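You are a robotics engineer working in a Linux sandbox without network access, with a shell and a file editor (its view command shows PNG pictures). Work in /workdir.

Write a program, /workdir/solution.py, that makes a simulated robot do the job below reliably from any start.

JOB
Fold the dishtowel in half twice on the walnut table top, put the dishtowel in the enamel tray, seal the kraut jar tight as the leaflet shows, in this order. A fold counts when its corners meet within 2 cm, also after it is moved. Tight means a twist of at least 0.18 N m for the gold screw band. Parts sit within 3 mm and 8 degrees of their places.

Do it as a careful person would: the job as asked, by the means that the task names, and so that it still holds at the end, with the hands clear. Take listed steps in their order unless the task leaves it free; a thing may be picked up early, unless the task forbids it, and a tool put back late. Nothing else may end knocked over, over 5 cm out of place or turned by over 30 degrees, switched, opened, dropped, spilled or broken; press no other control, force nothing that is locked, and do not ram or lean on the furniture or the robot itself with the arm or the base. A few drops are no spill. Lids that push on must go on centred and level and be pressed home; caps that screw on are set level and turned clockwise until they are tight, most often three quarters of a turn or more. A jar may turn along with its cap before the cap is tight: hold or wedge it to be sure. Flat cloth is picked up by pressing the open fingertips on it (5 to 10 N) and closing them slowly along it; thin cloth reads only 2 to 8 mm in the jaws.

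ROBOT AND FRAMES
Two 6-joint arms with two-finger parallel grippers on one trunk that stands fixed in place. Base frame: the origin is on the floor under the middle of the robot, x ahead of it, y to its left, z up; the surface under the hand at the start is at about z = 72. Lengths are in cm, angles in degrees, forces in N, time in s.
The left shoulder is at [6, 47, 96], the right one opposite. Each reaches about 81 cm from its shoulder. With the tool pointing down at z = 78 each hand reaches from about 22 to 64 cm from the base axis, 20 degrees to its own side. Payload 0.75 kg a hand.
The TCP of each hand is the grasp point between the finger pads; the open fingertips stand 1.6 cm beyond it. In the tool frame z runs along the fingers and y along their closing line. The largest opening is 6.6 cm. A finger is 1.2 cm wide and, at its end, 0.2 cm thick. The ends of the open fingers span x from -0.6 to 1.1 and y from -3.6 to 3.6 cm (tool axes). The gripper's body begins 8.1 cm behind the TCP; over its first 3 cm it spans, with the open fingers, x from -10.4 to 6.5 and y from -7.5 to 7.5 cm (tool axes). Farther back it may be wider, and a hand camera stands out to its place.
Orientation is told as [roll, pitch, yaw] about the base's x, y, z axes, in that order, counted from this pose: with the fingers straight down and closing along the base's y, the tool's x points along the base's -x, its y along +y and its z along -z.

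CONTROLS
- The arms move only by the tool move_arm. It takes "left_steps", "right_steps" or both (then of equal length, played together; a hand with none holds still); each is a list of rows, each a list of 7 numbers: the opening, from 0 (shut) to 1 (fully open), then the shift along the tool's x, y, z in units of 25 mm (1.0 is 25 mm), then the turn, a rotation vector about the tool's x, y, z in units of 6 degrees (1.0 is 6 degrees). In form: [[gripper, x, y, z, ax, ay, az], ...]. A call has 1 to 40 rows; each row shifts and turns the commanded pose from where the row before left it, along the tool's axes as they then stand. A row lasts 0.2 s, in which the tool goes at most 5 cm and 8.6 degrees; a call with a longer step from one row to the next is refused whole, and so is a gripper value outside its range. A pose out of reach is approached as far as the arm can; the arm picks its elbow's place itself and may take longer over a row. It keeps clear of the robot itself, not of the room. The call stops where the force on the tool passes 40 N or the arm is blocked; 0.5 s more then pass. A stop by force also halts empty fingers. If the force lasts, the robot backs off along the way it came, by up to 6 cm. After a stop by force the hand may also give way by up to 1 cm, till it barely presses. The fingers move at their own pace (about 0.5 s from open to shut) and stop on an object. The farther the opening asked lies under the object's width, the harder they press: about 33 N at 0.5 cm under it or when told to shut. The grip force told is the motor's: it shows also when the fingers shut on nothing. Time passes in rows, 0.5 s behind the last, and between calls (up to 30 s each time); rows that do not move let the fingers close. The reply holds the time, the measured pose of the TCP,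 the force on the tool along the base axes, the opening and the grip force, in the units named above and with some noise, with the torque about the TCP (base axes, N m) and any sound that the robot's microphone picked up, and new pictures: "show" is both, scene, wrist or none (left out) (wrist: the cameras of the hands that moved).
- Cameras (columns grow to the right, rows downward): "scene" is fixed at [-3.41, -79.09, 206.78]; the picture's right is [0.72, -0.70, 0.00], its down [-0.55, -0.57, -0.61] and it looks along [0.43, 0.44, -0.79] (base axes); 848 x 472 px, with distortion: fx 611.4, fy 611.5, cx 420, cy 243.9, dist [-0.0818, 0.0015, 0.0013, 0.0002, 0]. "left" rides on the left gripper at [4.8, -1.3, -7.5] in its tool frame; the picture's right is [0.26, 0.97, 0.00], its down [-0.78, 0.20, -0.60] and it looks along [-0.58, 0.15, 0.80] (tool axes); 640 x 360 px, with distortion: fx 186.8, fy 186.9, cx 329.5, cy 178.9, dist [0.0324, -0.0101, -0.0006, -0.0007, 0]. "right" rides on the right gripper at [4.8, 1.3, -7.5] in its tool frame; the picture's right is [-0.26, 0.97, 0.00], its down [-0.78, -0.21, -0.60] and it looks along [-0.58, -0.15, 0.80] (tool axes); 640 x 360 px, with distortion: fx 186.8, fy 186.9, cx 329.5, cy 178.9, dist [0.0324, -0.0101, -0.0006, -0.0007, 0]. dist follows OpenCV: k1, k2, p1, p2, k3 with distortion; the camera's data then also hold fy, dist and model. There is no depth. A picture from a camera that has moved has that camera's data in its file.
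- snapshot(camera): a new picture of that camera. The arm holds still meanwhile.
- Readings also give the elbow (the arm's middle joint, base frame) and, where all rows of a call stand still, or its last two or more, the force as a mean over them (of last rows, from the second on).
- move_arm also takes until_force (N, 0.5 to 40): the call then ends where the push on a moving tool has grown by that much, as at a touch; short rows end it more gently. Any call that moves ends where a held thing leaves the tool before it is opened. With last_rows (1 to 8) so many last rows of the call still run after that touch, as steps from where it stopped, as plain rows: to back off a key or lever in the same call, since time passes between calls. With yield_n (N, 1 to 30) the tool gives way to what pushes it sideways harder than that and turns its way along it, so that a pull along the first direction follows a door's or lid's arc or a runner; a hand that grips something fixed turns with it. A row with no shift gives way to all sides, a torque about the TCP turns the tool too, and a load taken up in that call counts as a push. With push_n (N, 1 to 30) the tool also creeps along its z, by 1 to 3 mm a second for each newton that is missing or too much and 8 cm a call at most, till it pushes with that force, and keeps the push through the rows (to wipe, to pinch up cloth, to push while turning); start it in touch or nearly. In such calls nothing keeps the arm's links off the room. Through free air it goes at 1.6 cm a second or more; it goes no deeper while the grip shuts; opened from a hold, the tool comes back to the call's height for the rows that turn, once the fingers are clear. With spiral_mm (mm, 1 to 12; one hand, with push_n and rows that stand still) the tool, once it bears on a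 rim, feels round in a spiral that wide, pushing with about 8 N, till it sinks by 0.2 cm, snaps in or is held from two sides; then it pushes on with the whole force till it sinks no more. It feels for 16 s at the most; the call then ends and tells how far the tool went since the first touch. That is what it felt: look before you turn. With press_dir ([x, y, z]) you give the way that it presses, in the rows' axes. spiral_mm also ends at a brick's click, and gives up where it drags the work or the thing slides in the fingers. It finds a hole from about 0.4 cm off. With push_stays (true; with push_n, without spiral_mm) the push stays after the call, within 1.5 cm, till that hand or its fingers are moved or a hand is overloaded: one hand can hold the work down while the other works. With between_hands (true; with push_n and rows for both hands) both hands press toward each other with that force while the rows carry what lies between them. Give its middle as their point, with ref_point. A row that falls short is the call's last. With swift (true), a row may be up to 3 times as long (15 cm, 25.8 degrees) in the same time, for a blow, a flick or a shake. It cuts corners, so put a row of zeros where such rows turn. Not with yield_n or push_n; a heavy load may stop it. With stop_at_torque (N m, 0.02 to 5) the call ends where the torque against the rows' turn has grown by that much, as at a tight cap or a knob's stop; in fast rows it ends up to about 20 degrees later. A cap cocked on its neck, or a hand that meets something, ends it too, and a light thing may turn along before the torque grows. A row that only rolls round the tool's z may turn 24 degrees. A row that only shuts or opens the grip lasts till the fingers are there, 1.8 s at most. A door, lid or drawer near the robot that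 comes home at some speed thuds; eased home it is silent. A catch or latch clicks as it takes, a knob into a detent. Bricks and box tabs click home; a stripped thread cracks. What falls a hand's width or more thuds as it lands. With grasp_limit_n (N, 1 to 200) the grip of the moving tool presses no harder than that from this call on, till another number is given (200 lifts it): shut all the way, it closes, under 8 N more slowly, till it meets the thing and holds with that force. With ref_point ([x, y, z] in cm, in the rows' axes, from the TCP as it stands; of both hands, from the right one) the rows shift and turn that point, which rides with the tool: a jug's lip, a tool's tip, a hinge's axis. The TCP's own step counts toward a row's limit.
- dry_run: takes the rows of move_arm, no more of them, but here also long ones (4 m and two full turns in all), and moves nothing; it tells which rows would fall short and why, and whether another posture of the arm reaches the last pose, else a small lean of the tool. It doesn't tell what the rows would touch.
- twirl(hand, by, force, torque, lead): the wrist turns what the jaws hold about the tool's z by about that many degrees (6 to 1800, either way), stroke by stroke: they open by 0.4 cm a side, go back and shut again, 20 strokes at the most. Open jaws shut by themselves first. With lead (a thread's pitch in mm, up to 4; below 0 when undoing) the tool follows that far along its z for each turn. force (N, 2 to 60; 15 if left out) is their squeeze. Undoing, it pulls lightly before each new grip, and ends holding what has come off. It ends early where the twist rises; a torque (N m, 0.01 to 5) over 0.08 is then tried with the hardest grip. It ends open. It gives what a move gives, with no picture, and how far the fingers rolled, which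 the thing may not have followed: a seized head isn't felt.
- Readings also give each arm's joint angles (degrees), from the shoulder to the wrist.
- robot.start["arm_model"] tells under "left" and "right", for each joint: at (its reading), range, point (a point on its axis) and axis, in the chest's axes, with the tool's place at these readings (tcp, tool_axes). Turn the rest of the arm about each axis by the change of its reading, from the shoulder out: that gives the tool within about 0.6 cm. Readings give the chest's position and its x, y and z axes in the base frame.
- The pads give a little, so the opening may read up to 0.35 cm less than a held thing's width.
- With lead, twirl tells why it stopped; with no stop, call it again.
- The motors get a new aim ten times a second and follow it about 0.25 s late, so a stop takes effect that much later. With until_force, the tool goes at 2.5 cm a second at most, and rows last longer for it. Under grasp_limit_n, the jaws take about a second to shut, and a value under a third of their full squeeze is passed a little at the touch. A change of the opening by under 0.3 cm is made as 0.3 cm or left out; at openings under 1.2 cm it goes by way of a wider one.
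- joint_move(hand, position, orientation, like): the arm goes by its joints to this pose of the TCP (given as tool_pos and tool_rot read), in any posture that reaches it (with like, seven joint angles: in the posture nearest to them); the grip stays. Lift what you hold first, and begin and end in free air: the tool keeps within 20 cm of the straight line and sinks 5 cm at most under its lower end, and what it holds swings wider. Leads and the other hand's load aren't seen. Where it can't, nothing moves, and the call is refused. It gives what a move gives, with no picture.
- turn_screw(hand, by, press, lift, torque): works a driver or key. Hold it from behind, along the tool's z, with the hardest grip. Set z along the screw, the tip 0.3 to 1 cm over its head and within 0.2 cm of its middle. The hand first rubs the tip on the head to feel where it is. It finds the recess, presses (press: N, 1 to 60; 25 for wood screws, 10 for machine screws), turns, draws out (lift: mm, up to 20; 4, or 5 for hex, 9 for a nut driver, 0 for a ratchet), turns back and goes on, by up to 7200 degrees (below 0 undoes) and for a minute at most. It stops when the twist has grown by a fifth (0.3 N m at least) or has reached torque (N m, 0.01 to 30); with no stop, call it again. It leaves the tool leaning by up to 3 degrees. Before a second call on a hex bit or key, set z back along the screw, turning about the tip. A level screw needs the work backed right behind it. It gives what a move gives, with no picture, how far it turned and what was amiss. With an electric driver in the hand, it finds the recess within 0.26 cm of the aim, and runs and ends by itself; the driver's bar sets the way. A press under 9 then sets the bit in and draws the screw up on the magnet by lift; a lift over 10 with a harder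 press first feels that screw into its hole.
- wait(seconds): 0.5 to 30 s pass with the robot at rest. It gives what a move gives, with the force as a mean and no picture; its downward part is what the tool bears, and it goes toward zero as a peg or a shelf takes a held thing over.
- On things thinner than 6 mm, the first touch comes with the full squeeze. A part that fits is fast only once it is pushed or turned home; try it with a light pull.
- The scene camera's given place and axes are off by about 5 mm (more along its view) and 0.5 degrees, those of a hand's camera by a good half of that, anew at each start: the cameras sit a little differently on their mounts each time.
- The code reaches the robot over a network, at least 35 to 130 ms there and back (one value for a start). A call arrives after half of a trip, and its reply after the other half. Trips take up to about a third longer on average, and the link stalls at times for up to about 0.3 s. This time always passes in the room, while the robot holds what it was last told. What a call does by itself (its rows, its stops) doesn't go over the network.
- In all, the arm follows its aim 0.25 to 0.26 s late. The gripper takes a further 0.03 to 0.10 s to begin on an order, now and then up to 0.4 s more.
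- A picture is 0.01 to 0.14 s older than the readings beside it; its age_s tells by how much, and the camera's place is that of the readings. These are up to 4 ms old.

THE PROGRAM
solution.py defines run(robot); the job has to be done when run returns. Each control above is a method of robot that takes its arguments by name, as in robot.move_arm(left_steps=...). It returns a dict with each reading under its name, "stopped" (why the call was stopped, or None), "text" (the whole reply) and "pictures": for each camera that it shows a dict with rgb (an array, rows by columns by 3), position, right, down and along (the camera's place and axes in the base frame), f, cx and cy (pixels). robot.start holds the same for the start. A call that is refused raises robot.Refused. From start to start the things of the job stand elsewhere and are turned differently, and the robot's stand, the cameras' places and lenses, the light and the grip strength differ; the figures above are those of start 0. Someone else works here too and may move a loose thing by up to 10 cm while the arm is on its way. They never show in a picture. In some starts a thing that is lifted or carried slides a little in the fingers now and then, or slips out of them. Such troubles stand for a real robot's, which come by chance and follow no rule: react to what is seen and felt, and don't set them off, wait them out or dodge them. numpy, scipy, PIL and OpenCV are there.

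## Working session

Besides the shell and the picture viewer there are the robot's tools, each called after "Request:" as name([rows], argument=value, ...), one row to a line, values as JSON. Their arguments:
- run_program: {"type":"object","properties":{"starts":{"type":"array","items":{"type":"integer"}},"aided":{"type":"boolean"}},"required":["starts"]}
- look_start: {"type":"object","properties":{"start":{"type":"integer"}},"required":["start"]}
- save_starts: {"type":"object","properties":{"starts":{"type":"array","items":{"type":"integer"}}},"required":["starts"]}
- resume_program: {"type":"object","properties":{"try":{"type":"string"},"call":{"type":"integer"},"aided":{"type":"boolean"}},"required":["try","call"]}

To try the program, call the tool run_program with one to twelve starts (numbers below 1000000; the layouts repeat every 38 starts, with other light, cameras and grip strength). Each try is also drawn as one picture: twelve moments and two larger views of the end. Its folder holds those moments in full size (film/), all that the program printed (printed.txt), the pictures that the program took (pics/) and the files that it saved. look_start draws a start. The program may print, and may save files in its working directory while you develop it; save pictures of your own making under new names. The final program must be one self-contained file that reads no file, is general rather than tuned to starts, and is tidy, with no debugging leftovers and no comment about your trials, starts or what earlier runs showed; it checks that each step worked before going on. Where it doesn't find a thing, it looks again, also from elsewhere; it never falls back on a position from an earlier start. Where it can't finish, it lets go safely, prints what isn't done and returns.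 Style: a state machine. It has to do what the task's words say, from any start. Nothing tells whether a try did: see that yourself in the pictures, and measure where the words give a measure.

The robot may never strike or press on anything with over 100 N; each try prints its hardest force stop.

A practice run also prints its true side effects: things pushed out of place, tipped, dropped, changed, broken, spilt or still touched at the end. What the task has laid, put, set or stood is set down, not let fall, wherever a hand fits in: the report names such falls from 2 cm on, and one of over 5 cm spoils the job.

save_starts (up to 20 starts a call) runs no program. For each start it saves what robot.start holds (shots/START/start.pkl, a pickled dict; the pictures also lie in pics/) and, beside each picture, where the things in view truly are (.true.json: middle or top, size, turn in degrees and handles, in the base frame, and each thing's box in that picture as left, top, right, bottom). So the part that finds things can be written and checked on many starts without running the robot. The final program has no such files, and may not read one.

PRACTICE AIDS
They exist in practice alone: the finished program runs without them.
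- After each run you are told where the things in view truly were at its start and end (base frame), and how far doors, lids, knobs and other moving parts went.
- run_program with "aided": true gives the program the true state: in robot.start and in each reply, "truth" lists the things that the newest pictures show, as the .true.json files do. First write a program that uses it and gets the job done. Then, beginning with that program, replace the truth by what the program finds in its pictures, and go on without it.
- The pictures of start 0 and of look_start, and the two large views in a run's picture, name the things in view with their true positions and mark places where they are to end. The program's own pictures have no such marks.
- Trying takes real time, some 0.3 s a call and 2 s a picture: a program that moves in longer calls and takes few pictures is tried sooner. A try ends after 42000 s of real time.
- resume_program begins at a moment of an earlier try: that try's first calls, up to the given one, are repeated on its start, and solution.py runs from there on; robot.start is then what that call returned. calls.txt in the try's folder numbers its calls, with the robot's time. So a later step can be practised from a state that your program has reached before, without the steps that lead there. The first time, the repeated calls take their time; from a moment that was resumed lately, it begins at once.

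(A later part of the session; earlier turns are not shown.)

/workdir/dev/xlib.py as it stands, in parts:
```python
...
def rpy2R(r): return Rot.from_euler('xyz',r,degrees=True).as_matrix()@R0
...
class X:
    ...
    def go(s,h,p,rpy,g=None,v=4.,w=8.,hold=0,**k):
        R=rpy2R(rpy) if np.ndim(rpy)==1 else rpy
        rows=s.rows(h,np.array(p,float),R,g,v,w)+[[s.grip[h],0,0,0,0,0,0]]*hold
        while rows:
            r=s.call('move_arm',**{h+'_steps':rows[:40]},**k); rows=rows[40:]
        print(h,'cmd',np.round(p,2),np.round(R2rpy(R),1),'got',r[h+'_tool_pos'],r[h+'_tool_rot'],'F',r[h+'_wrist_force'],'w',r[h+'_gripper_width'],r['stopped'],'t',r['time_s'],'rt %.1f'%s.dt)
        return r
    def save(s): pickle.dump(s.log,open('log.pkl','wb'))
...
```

View /workdir/runs/003_start19/film.png

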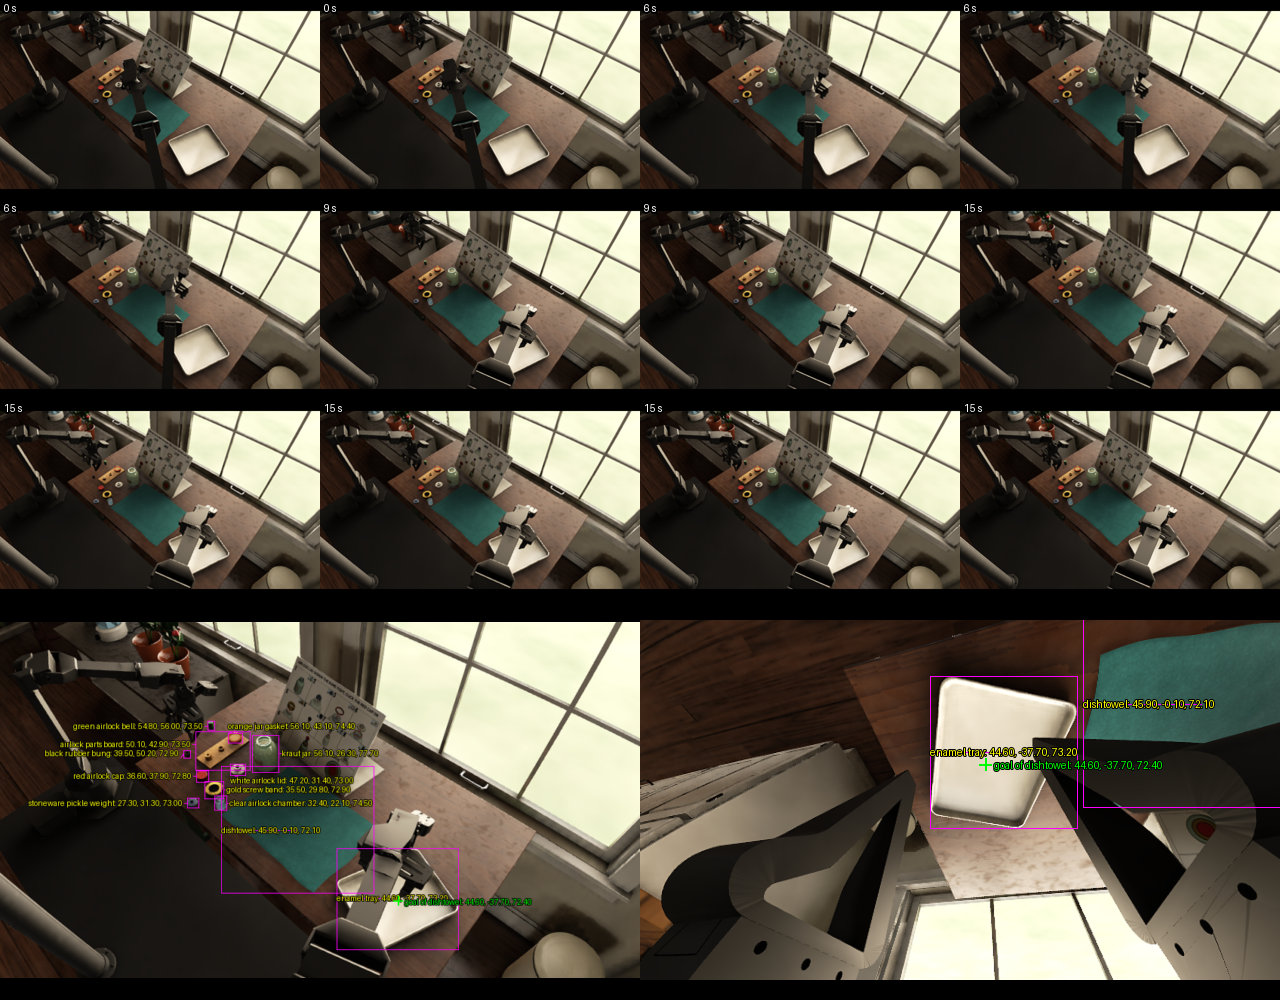

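```bash
cd /workdir; python3 - <<'E'
import cv2,numpy as np
ims=[cv2.imread(f'runs/003_start19/pics/{n}.png')[::-1,::-1] for n in ['002_right','003_right','004_right','005_right','009_left','010_left']]
ims=[cv2.resize(i,None,fx=1.5,fy=1.5,interpolation=cv2.INTER_CUBIC) for i in ims]
cv2.imwrite('v/a.png',np.vstack([np.hstack(ims[i:i+2]) for i in (0,2,4)]))
E
```

```text
(no output)
```

View /workdir/v/a.png

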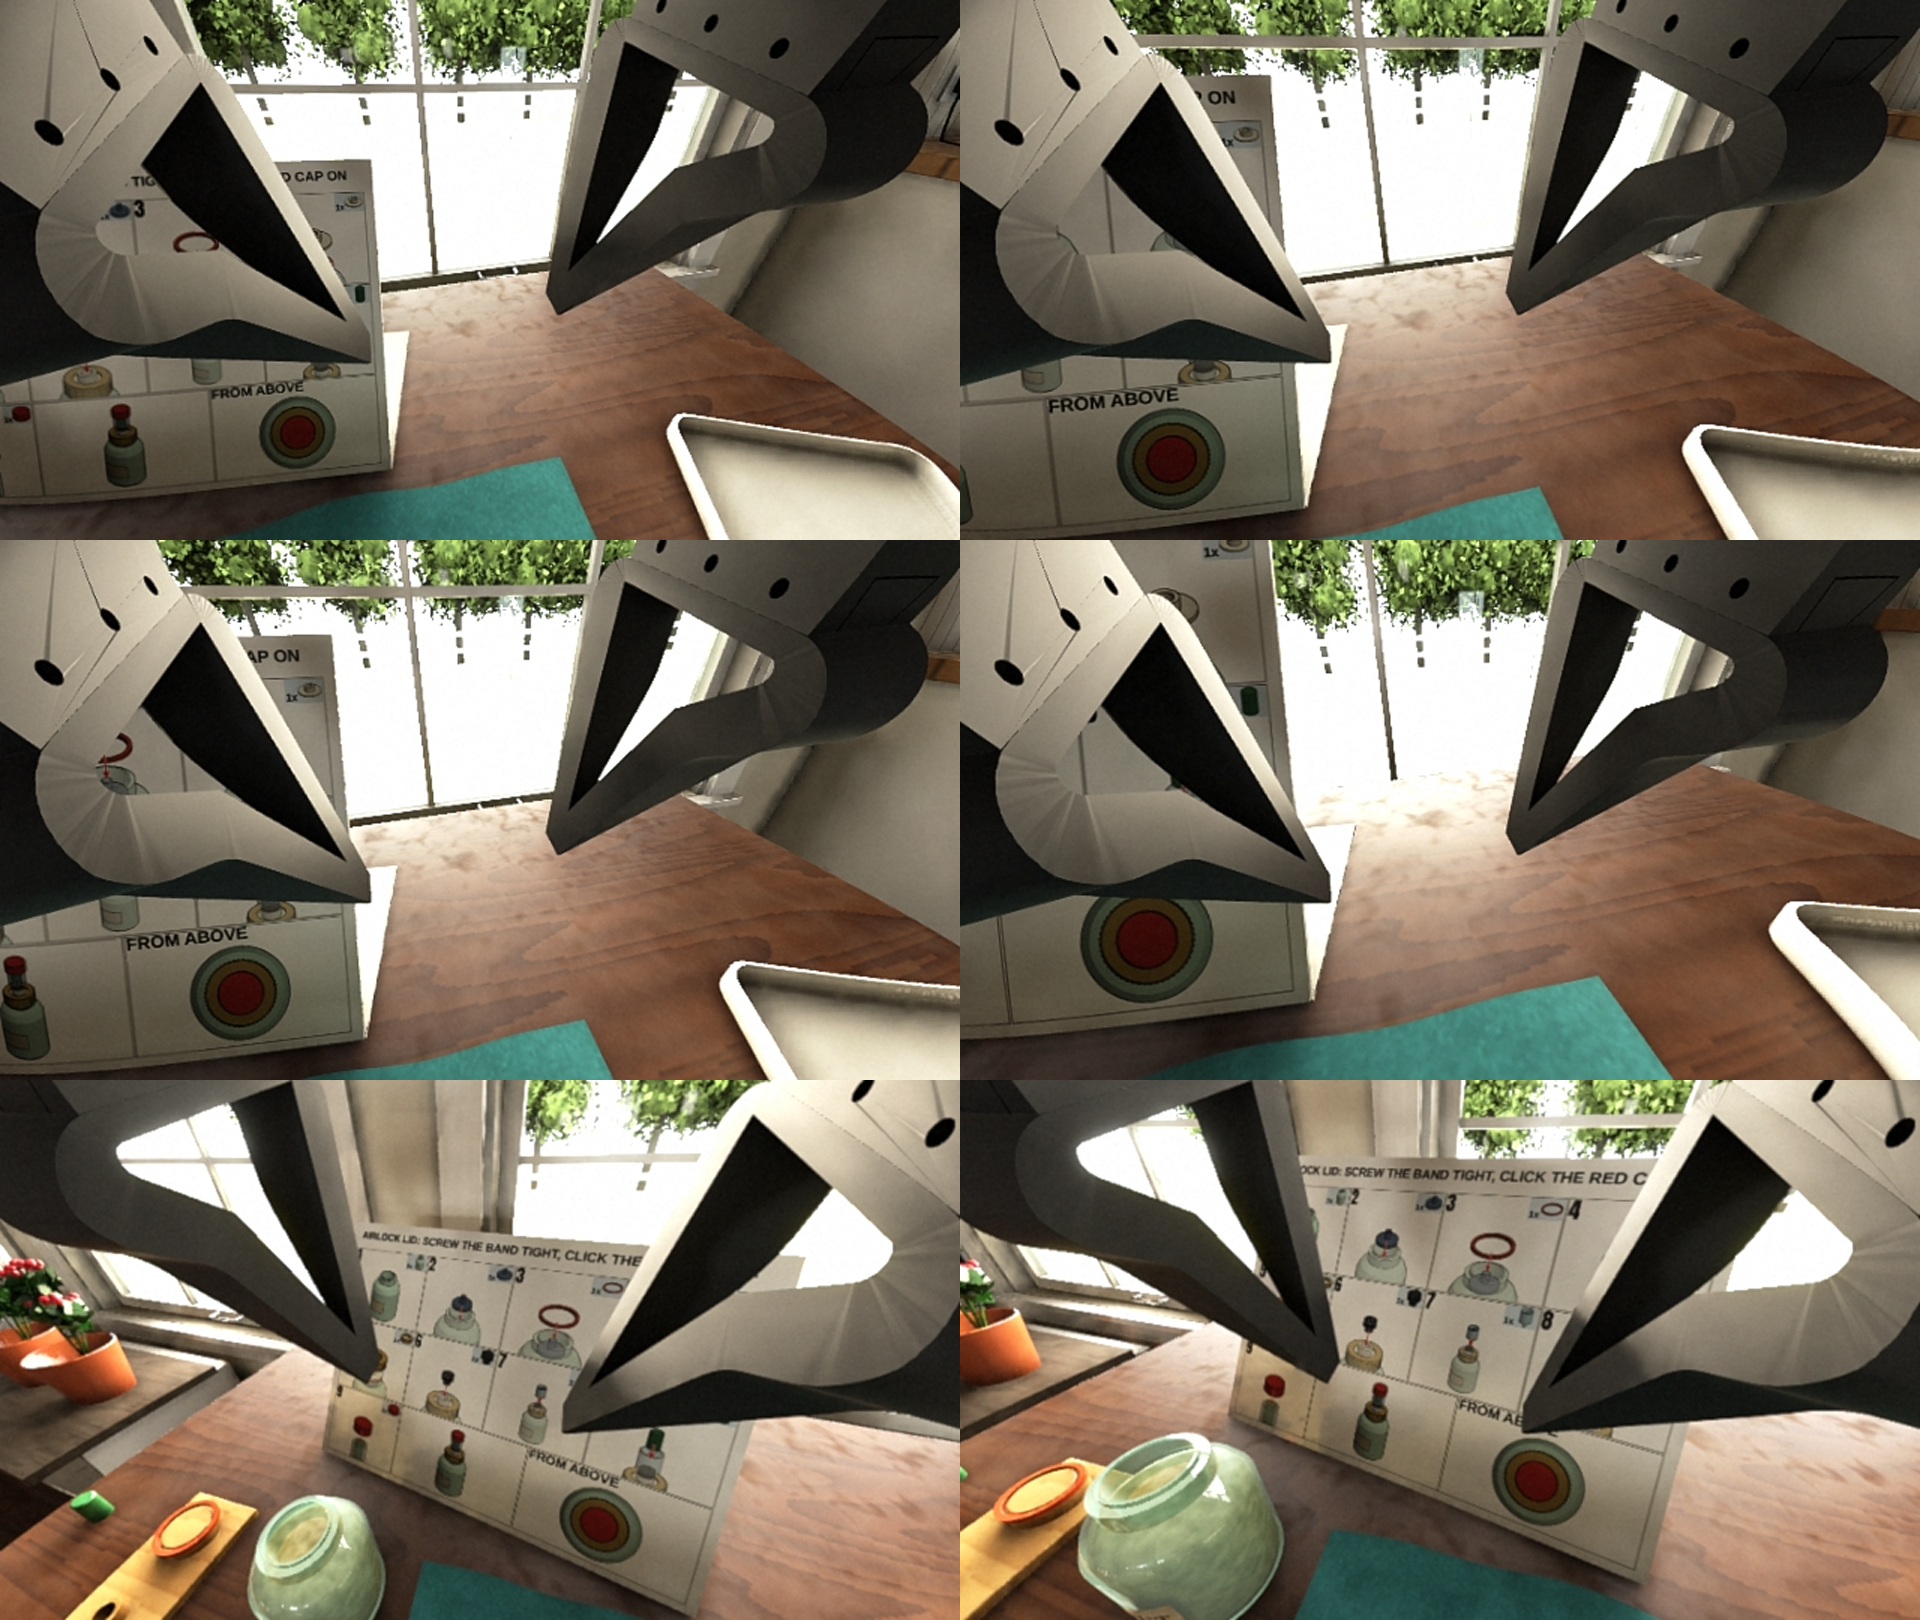

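```bash
cd /workdir; cat >> dev/xlib.py <<'E'
SH={'left':np.array([6,47,96.]),'right':np.array([6,-47,96.])}
def reach(h,p,R): return np.linalg.norm(np.array(p)-19.97*R[:,2]-SH[h])
def radial(h,p,tilt=0,spin=0):
    a=np.degrees(np.arctan2(p[1]-SH[h][1],p[0]-SH[h][0]))
    return rpy2R([0,-tilt,a])@Rot.from_euler('z',spin,degrees=True).as_matrix()
def truth(r): return {t['name']:t for t in r['truth']}
E
cat > dev/e2.py <<'E'
def run(robot):
    x=X(robot); T=truth(robot.start)
    try:
        jar=np.array(T['kraut jar']['centre'])
        if abs(jar[0]-56.1)<.1:   # leaflet
            x.go('right',[35,-30,100],[0,0,0])
            x.go('left',[50,15,105],[0,-30,-10])
            for p in ([64,16,100],[65,8,100],[63,-2,99],[64,0,93],[65,9,93],[64,16,94]):
                R=rpy2R([0,-62,-10]); print(reach('left',p,R))
                x.go('left',p,R,show='wrist')
        else:
            names=['stoneware pickle weight','orange jar gasket','white airlock lid','black rubber bung','clear airlock chamber','green airlock bell','gold screw band','red airlock cap','kraut jar']
            for n in names:
                if n not in T: continue
                c=np.array(T[n]['centre']); top=T[n]['foot_top_z'][1]
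                print(n,c,T[n].get('tilt'))
                for tilt,dz,back in ((0,3.0,0),(35,3.5,1.0)):
                    u=(c-SH['left']); u[2]=0; u/=np.linalg.norm(u)
                    p=np.array([c[0],c[1],top+dz])-back*u
                    R=radial('left',p,tilt)
                    while reach('left',p,R)>59.5: tilt+=3; R=radial('left',p,tilt)
                    if tilt==0 or dz==3.0: 
                        q=x.cmd['left'][0].copy(); q[2]=90; x.go('left',q,x.cmd['left'][1])
                        x.go('left',[p[0],p[1],90],R)
                    x.go('left',p+[0,0,1],R,show='wrist')
    finally: x.save()
E
cat dev/xlib.py dev/e2.py > solution.py
```

```text
(no output)
```

Request:
run_program(starts=[19,3,1], aided=true)

```text
start 19: the program ran to its end; ended at 11 s after 8 calls; force stops 0; side effects: none; picture: runs/004_start19/film.png
truly, at the start (base frame, cm): dishtowel middle [45.9, -0.1, 72.1], its own corners [[30.7, 20.8, 72.1], [30.7, -19.4, 72.1], [60.5, -20.4, 72.1], [60.4, 19.9, 72.1]], 100% lying open; walnut table top top [59.0, 2.0, 72.0], turned -90.0 degrees; enamel tray top [44.6, -37.7, 72.4], turned -113.0 degrees; kraut jar middle [56.1, 26.3, 77.7], turned -94.0 degrees; stoneware pickle weight middle [27.3, 31.3, 73.0], turned -36.0 degrees; orange jar gasket middle [56.1, 43.1, 74.4], turned -89.0 degrees; white airlock lid middle [47.2, 31.4, 73.0], turned 8.0 degrees; black rubber bung middle [39.5, 50.2, 72.9], turned 61.0 degrees; clear airlock chamber middle [32.4, 22.1, 74.5], turned -101.0 degrees; green airlock bell middle [54.8, 56.0, 73.5], turned 169.0 degrees; gold screw band middle [35.5, 29.8, 72.9], turned 68.0 degrees; red airlock cap middle [36.6, 37.9, 72.8], turned 82.0 degrees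; airlock parts board middle [50.1, 42.9, 73.5], turned -89.0 degrees; kraut jar leaflet middle [75.1, 15.9, 85.3], turned -97.0 degrees
truly, at the end (base frame, cm): dishtowel middle [45.9, -0.1, 72.1], its own corners [[30.7, 20.8, 72.1], [30.7, -19.4, 72.1], [60.5, -20.4, 72.1], [60.4, 19.9, 72.1]], 100% lying open; walnut table top top [59.0, 2.0, 72.0], turned -90.0 degrees; enamel tray top [44.6, -37.7, 72.4], turned -113.0 degrees; kraut jar middle [56.1, 26.3, 77.7], turned -94.0 degrees; stoneware pickle weight middle [27.3, 31.3, 73.0], turned -36.0 degrees; orange jar gasket middle [56.1, 43.1, 74.4], turned -89.0 degrees; white airlock lid middle [47.2, 31.4, 73.0], turned 8.0 degrees; black rubber bung middle [39.5, 50.2, 72.9], turned 61.0 degrees; clear airlock chamber middle [32.4, 22.1, 74.5], turned -101.0 degrees; green airlock bell middle [54.8, 56.0, 73.5], turned 169.0 degrees; gold screw band middle [35.5, 29.8, 72.9], turned 68.0 degrees; red airlock cap middle [36.6, 37.9, 72.8], turned 82.0 degrees; kraut jar leaflet middle [75.1, 15.9, 85.3], turned -97.0 degrees; enamel tray middle [44.6, -37.7, 73.2], turned -113.0 degrees; airlock parts board middle [50.1, 42.9, 73.5], turned -89.0 degrees
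right cmd [ 35 -30 100] [0. 0. 0.] got [35.16, -29.72, 99.68] [0.2, 0.8, -0.1] F [11.7, 6.8, 3.5] w 6.61 None t 2.2 rt 7.5
left cmd [ 50  15 105] [ -0. -30. -10.] got [49.63, 15.39, 104.99] [0.4, -29.2, -10.1] F [-10.2, 10.2, -3.5] w 6.61 None t 3.9 rt 5.7
51.094786642200305
left cmd [ 64  16 100] [ -0. -62. -10.] got [63.55, 16.04, 100.09] [0.2, -61.2, -9.8] F [-10.8, 6.9, 1.3] w 6.61 None t 5.3 rt 5.7
56.603520441358995
left cmd [ 65   8 100] [ -0. -62. -10.] got [64.94, 8.24, 99.97] [1.0, -61.9, -11.0] F [-13.7, 13.3, -1.1] w 6.61 None t 6.5 rt 5.6
61.92276864007052
left cmd [63 -2 99] [ -0. -62. -10.] got [63.42, 0.34, 98.28] [2.3, -61.1, -12.2] F [-0.6, 1.6, 1.3] w 6.61 None t 7.7 rt 4.9
60.18673706004439
left cmd [64  0 93] [ -0. -62. -10.] got [64.08, 2.19, 90.37] [3.3, -60.0, -12.9] F [18.5, -20.7, -4.4] w 6.61 None t 8.8 rt 4.1
54.725015825637286
left cmd [65  9 93] [ -0. -62. -10.] got [65.26, 11.15, 90.76] [2.5, -60.2, -12.1] F [13.8, -11.8, -4.5] w 6.61 None t 9.9 rt 4.8
49.861538852165005
left cmd [64 16 94] [ -0. -62. -10.] got [64.36, 18.16, 92.31] [2.0, -60.4, -11.7] F [12.8, -9.2, -5.1] w 6.61 None t 11.0 rt 4.4

start 3: the program ran to its end; ended at 53 s after 36 calls; force stops 0; side effects: none; picture: runs/004_start3/film.png
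truly, at the start (base frame, cm): dishtowel middle [45.9, -0.1, 72.1], its own corners [[30.7, 20.8, 72.1], [30.7, -19.4, 72.1], [60.5, -20.4, 72.1], [60.4, 19.9, 72.1]], 100% lying open; walnut table top top [59.0, 2.0, 72.0], turned -90.0 degrees; enamel tray top [50.7, -34.0, 72.4], turned -96.0 degrees; kraut jar middle [51.0, 30.5, 77.7], turned 166.0 degrees; stoneware pickle weight middle [61.9, 26.5, 73.0], turned 3.0 degrees; orange jar gasket middle [57.7, 45.5, 74.4], turned -96.0 degrees; white airlock lid middle [37.8, 30.6, 73.0], turned 128.0 degrees; black rubber bung middle [65.6, 43.7, 72.9], turned 84.0 degrees; clear airlock chamber middle [51.9, 51.9, 74.5], turned 129.0 degrees; green airlock bell middle [69.7, 31.0, 73.5], turned -70.0 degrees; gold screw band middle [33.9, 46.8, 72.9], turned -153.0 degrees; red airlock cap middle [29.0, 31.0, 72.8], turned -39.0 degrees; airlock parts board middle [51.7, 46.2, 73.5], turned -96.0 degrees; enamel tray middle [50.7, -34.0, 73.2], turned -96.0 degrees
truly, at the end (base frame, cm): dishtowel middle [45.9, -0.1, 72.1], its own corners [[30.7, 20.8, 72.1], [30.7, -19.4, 72.1], [60.5, -20.4, 72.1], [60.4, 19.9, 72.1]], 100% lying open; walnut table top top [59.0, 2.0, 72.0], turned -90.0 degrees; enamel tray top [50.7, -34.0, 72.4], turned -96.0 degrees; kraut jar middle [50.2, 30.9, 77.7], turned 160.0 degrees; stoneware pickle weight middle [61.9, 26.5, 73.0], turned 3.0 degrees; orange jar gasket middle [57.7, 45.5, 74.4], turned -96.0 degrees; white airlock lid middle [37.8, 30.6, 73.0], turned 128.0 degrees; black rubber bung middle [65.6, 43.7, 72.9], turned 84.0 degrees; clear airlock chamber middle [51.9, 51.9, 74.5], turned 129.0 degrees; green airlock bell middle [69.7, 31.0, 73.5],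 turned -70.0 degrees; gold screw band middle [33.9, 46.8, 72.9], turned -153.0 degrees; red airlock cap middle [29.0, 31.0, 72.8], turned -39.0 degrees; airlock parts board middle [51.7, 46.2, 73.5], turned -96.0 degrees; kraut jar leaflet middle [77.6, 4.2, 85.3], turned -92.0 degrees; enamel tray middle [50.7, -34.0, 73.2], turned -96.0 degrees
ne t 27.7 rt 4.3
left cmd [50.91 51.79 81.6 ] [ -0.  -35.    6.1] got [50.67, 51.6, 80.63] [-0.3, -33.2, 6.2] F [11.7, 1.5, -6.7] w 6.59 None t 29.3 rt 5.9
green airlock bell [69.7 31.  73.5] 0
left cmd [50.91 51.79 90.  ] [ -0.  -35.    6.1] got [50.49, 51.66, 88.58] [-0.6, -33.4, 6.4] F [0.1, -0.8, -7.9] w 6.59 None t 30.5 rt 3.1
left cmd [69.7 31.  90. ] [ -0.  -21.  -14.1] got [69.55, 31.02, 90.31] [-0.2, -21.0, -13.7] F [-26.7, 6.4, -3.6] w 6.59 None t 32.8 rt 5.6
left cmd [69.7 31.  79.1] [ -0.  -21.  -14.1] got [69.72, 30.98, 79.9] [-0.1, -21.5, -13.9] F [5.3, -1.7, 4.2] w 6.59 None t 33.9 rt 4.6
left cmd [68.73 31.24 79.6 ] [  0.  -35.  -14.1] got [68.25, 31.37, 77.31] [-0.1, -32.6, -13.9] F [19.7, -5.2, -7.3] w 6.59 None t 34.9 rt 3.2
gold screw band [33.9 46.8 72.9] 0
left cmd [68.73 31.24 90.  ] [  0.  -35.  -14.1] got [68.3, 31.41, 87.39] [-0.2, -32.7, -14.0] F [-1.8, -0.6, -6.3] w 6.59 None t 36.1 rt 2.7
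left cmd [33.9 46.8 90. ] [ 0.   0.  -0.4] got [34.27, 46.36, 89.88] [-0.6, -0.1, -0.4] F [12.1, -0.9, -2.7] w 6.59 None t 38.6 rt 5.5
left cmd [33.9 46.8 77.9] [ 0.   0.  -0.4] got [34.35, 46.65, 78.52] [-0.4, -1.2, -0.3] F [1.8, 0.4, 5.5] w 6.59 None t 40.0 rt 4.9
left cmd [32.9  46.81 78.4 ] [  0.  -35.   -0.4] got [33.5, 46.68, 78.93] [-0.6, -35.7, 0.0] F [4.0, 2.3, 8.0] w 6.59 None t 41.6 rt 5.0
red airlock cap [29.  31.  72.8] 0
left cmd [32.9  46.81 90.  ] [  0.  -35.   -0.4] got [32.74, 46.72, 89.37] [-0.4, -34.5, -0.1] F [2.5, 0.3, -10.4] w 6.59 None t 43.0 rt 3.1
left cmd [29. 31. 90.] [  0.    0.  -34.8] got [29.0, 31.34, 90.14] [0.6, -0.8, -34.2] F [-7.5, 6.5, -1.5] w 6.59 None t 44.9 rt 4.6
left cmd [29.  31.  77.6] [  0.    0.  -34.8] got [29.42, 31.0, 78.37] [0.3, -1.1, -34.7] F [1.4, -1.2, 5.7] w 6.59 None t 46.3 rt 4.9
left cmd [28.18 31.57 78.1 ] [  0.  -35.  -34.8] got [28.84, 31.41, 78.65] [0.4, -35.6, -34.9] F [3.8, -1.5, 7.3] w 6.59 None t 47.9 rt 4.8
kraut jar [51.  30.5 77.7] 0
left cmd [28.18 31.57 90.  ] [  0.  -35.  -34.8] got [27.9, 32.1, 89.4] [0.3, -34.4, -35.0] F [1.6, -0.5, -9.2] w 6.59 None t 49.1 rt 2.8
left cmd [51.  30.5 90. ] [  0.    0.  -20.1] got [50.5, 30.62, 90.4] [0.0, -0.6, -20.4] F [-13.3, 4.7, -1.1] w 6.59 None t 50.8 rt 3.8
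left cmd [51.  30.5 87.5] [  0.    0.  -20.1] got [51.03, 30.42, 88.41] [0.0, -0.8, -20.3] F [2.1, -1.3, 4.8] w 6.59 None t 51.6 rt 3.5
left cmd [50.06 30.84 88.  ] [  0.  -35.  -20.1] got [49.97, 30.97, 87.15] [0.0, -33.5, -19.8] F [12.8, -3.8, -4.4] w 6.59 None t 53.3 rt 4.7

start 1: the program ran to its end; ended at 52 s after 36 calls; force stops 0; side effects: none; picture: runs/004_start1/film.png
truly, at the start (base frame, cm): dishtowel middle [50.9, -5.1, 72.1], its own corners [[35.7, 15.8, 72.1], [35.7, -24.4, 72.1], [65.5, -25.4, 72.1], [65.4, 14.9, 72.1]], 100% lying open; walnut table top top [64.0, -3.0, 72.0], turned -90.0 degrees; enamel tray top [59.1, -40.7, 72.4], turned -93.0 degrees; kraut jar middle [65.4, 22.3, 77.7], turned 76.0 degrees; stoneware pickle weight middle [49.2, 18.4, 73.0], turned -146.0 degrees; orange jar gasket middle [73.1, 33.7, 74.4], turned -105.0 degrees; white airlock lid middle [41.8, 34.9, 73.0], turned 100.0 degrees; black rubber bung middle [59.5, 29.5, 72.9], turned -139.0 degrees; clear airlock chamber middle [34.9, 13.8, 73.7], turned -112.0 degrees; green airlock bell middle [53.3, 38.0, 73.5], turned -29.0 degrees; gold screw band middle [36.8, 20.1, 72.9], turned -94.0 degrees; red airlock cap middle [34.3, 30.8, 72.8], turned -14.0 degrees; airlock parts board middle [67.3, 35.2, 73.5], turned -105.0 degrees
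truly, at the end (base frame, cm): dishtowel middle [50.9, -5.1, 72.1], its own corners [[35.7, 15.8, 72.1], [35.7, -24.4, 72.1], [65.5, -25.4, 72.1], [65.4, 14.9, 72.1]], 100% lying open; walnut table top top [64.0, -3.0, 72.0], turned -90.0 degrees; enamel tray top [59.1, -40.7, 72.4], turned -93.0 degrees; kraut jar middle [65.4, 22.3, 77.7], turned 76.0 degrees; stoneware pickle weight middle [49.2, 18.4, 73.0], turned -146.0 degrees; orange jar gasket middle [73.1, 33.7, 74.4], turned -105.0 degrees; white airlock lid middle [41.8, 34.9, 73.0], turned 100.0 degrees; black rubber bung middle [59.5, 29.5, 72.9], turned -139.0 degrees; clear airlock chamber middle [34.9, 13.8, 73.7], turned -112.0 degrees; green airlock bell middle [53.3, 38.0, 73.5], turned -29.0 degrees; gold screw band middle [36.8, 20.1, 72.9], turned -94.0 degrees; red airlock cap middle [34.3, 30.8, 72.8], turned -14.0 degrees; airlock parts board middle [67.3, 35.2, 73.5], turned -105.0 degrees; kraut jar leaflet middle [87.0, -1.1, 85.3], turned -89.0 degrees
ft cmd [34.24 14.55 80.3 ] [  0. -35. -49.] got [34.18, 14.75, 79.48] [0.3, -33.3, -49.3] F [6.6, -8.1, -7.8] w 6.61 None t 28.9 rt 5.6
green airlock bell [53.3 38.  73.5] 0
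left cmd [34.24 14.55 90.  ] [  0. -35. -49.] got [33.85, 15.09, 88.62] [0.8, -33.4, -49.4] F [-2.0, 0.9, -7.7] w 6.61 None t 30.2 rt 4.3
left cmd [53.3 38.  90. ] [  0.    0.  -10.8] got [52.82, 37.81, 90.27] [-0.2, -0.1, -11.3] F [-16.3, 3.1, -1.2] w 6.61 None t 32.4 rt 5.4
left cmd [53.3 38.  79.1] [  0.    0.  -10.8] got [53.46, 38.01, 79.97] [-0.2, -0.5, -10.9] F [4.0, -0.9, 3.6] w 6.61 None t 33.5 rt 3.7
left cmd [52.32 38.19 79.6 ] [ -0.  -35.  -10.8] got [52.06, 38.31, 78.65] [-0.1, -33.2, -10.6] F [11.6, -1.9, -7.8] w 6.61 None t 35.1 rt 4.6
gold screw band [36.8 20.1 72.9] 0
left cmd [52.32 38.19 90.  ] [ -0.  -35.  -10.8] got [51.78, 38.39, 88.77] [0.0, -33.1, -10.6] F [-2.1, 1.8, -7.7] w 6.61 None t 36.3 rt 3.3
left cmd [36.8 20.1 90. ] [  0.    0.  -41.1] got [36.69, 20.46, 90.18] [0.5, -0.4, -40.8] F [-10.8, 8.3, -2.1] w 6.61 None t 38.0 rt 3.9
left cmd [36.8 20.1 77.9] [  0.    0.  -41.1] got [37.26, 19.91, 78.68] [0.4, -0.7, -41.1] F [2.9, -2.3, 4.5] w 6.61 None t 39.4 rt 4.0
left cmd [36.05 20.76 78.4 ] [  0.  -35.  -41.1] got [36.1, 20.89, 77.81] [0.5, -33.7, -41.3] F [6.5, -7.5, -7.0] w 6.61 None t 41.1 rt 5.5
red airlock cap [34.3 30.8 72.8] 0
left cmd [36.05 20.76 90.  ] [  0.  -35.  -41.1] got [35.67, 21.2, 88.92] [0.6, -33.6, -41.3] F [-1.0, 1.5, -8.4] w 6.61 None t 42.4 rt 3.6
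left cmd [34.3 30.8 90. ] [  0.    0.  -29.8] got [34.15, 30.93, 90.32] [0.2, -0.6, -30.0] F [-10.7, 5.6, -1.8] w 6.61 None t 43.9 rt 3.8
left cmd [34.3 30.8 77.6] [  0.    0.  -29.8] got [34.66, 30.66, 78.42] [0.1, -0.8, -30.0] F [3.4, -1.5, 4.5] w 6.61 None t 45.3 rt 4.4
left cmd [33.43 31.3  78.1 ] [  0.  -35.  -29.8] got [33.73, 31.2, 78.28] [0.1, -34.6, -29.9] F [5.1, -4.7, -0.8] w 6.61 None t 46.8 rt 5.0
kraut jar [65.4 22.3 77.7] 0
left cmd [33.43 31.3  90.  ] [  0.  -35.  -29.8] got [33.09, 31.58, 89.42] [0.2, -33.9, -30.0] F [-1.4, -0.8, -7.7] w 6.61 None t 48.0 rt 3.9
left cmd [65.4 22.3 90. ] [  0.  -18.  -22.6] got [64.86, 22.36, 90.15] [0.0, -17.7, -22.7] F [-25.1, 10.5, -2.4] w 6.61 None t 50.4 rt 5.6
left cmd [65.4 22.3 87.5] [  0.  -18.  -22.6] got [65.3, 22.18, 88.39] [0.0, -18.4, -22.7] F [5.6, -2.5, 5.1] w 6.61 None t 51.1 rt 2.9
left cmd [64.48 22.68 88.  ] [  0.  -35.  -22.6] got [64.21, 22.75, 85.99] [-0.1, -32.6, -22.6] F [20.9, -8.3, -5.0] w 6.61 None t 52.3 rt 3.5
```

```bash
ls /workdir/runs
```

```text
003_start19
004_start1
004_start19
004_start3
```

```bash
cd /workdir; cat > dev/mont.py <<'E'
import cv2,numpy as np,sys,glob
def mont(files,out,cols=2,scale=1.0,crop=None,flip=True,label=True):
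    ims=[]
    for f in files:
        i=cv2.imread(f) if isinstance(f,str) else f
        if flip and not (isinstance(f,str) and 'scene' in f): i=i[::-1,::-1]
        if crop: i=i[crop[1]:crop[3],crop[0]:crop[2]]
        i=cv2.resize(np.ascontiguousarray(i),None,fx=scale,fy=scale,interpolation=cv2.INTER_CUBIC if scale>1 else cv2.INTER_AREA)
        if label and isinstance(f,str): cv2.putText(i,f.split('/')[-1][:-4],(3,14),0,.5,(0,255,255),1)
        ims.append(i)
    H=max(i.shape[0] for i in ims);W=max(i.shape[1] for i in ims)
    ims=[cv2.copyMakeBorder(i,0,H-i.shape[0],0,W-i.shape[1],0) for i in ims]
    while len(ims)%cols: ims.append(np.zeros_like(ims[0]))
    cv2.imwrite(out,np.vstack([np.hstack(ims[i:i+cols]) for i in range(0,len(ims),cols)]))
E
cd dev; python3 -c "
from mont import *
mont(sorted(glob.glob('../runs/004_start19/pics/00[1-9]*left.png')),'../v/a.png',2,1.4)
mont(sorted(glob.glob('../runs/004_start3/pics/0*left.png'))[1:],'../v/b.png',6,1.5,crop=(200,110,420,330))
mont(sorted(glob.glob('../runs/004_start1/pics/0*left.png'))[1:],'../v/c.png',6,1.5,crop=(200,110,420,330))
"
```

```text
(no output)
```

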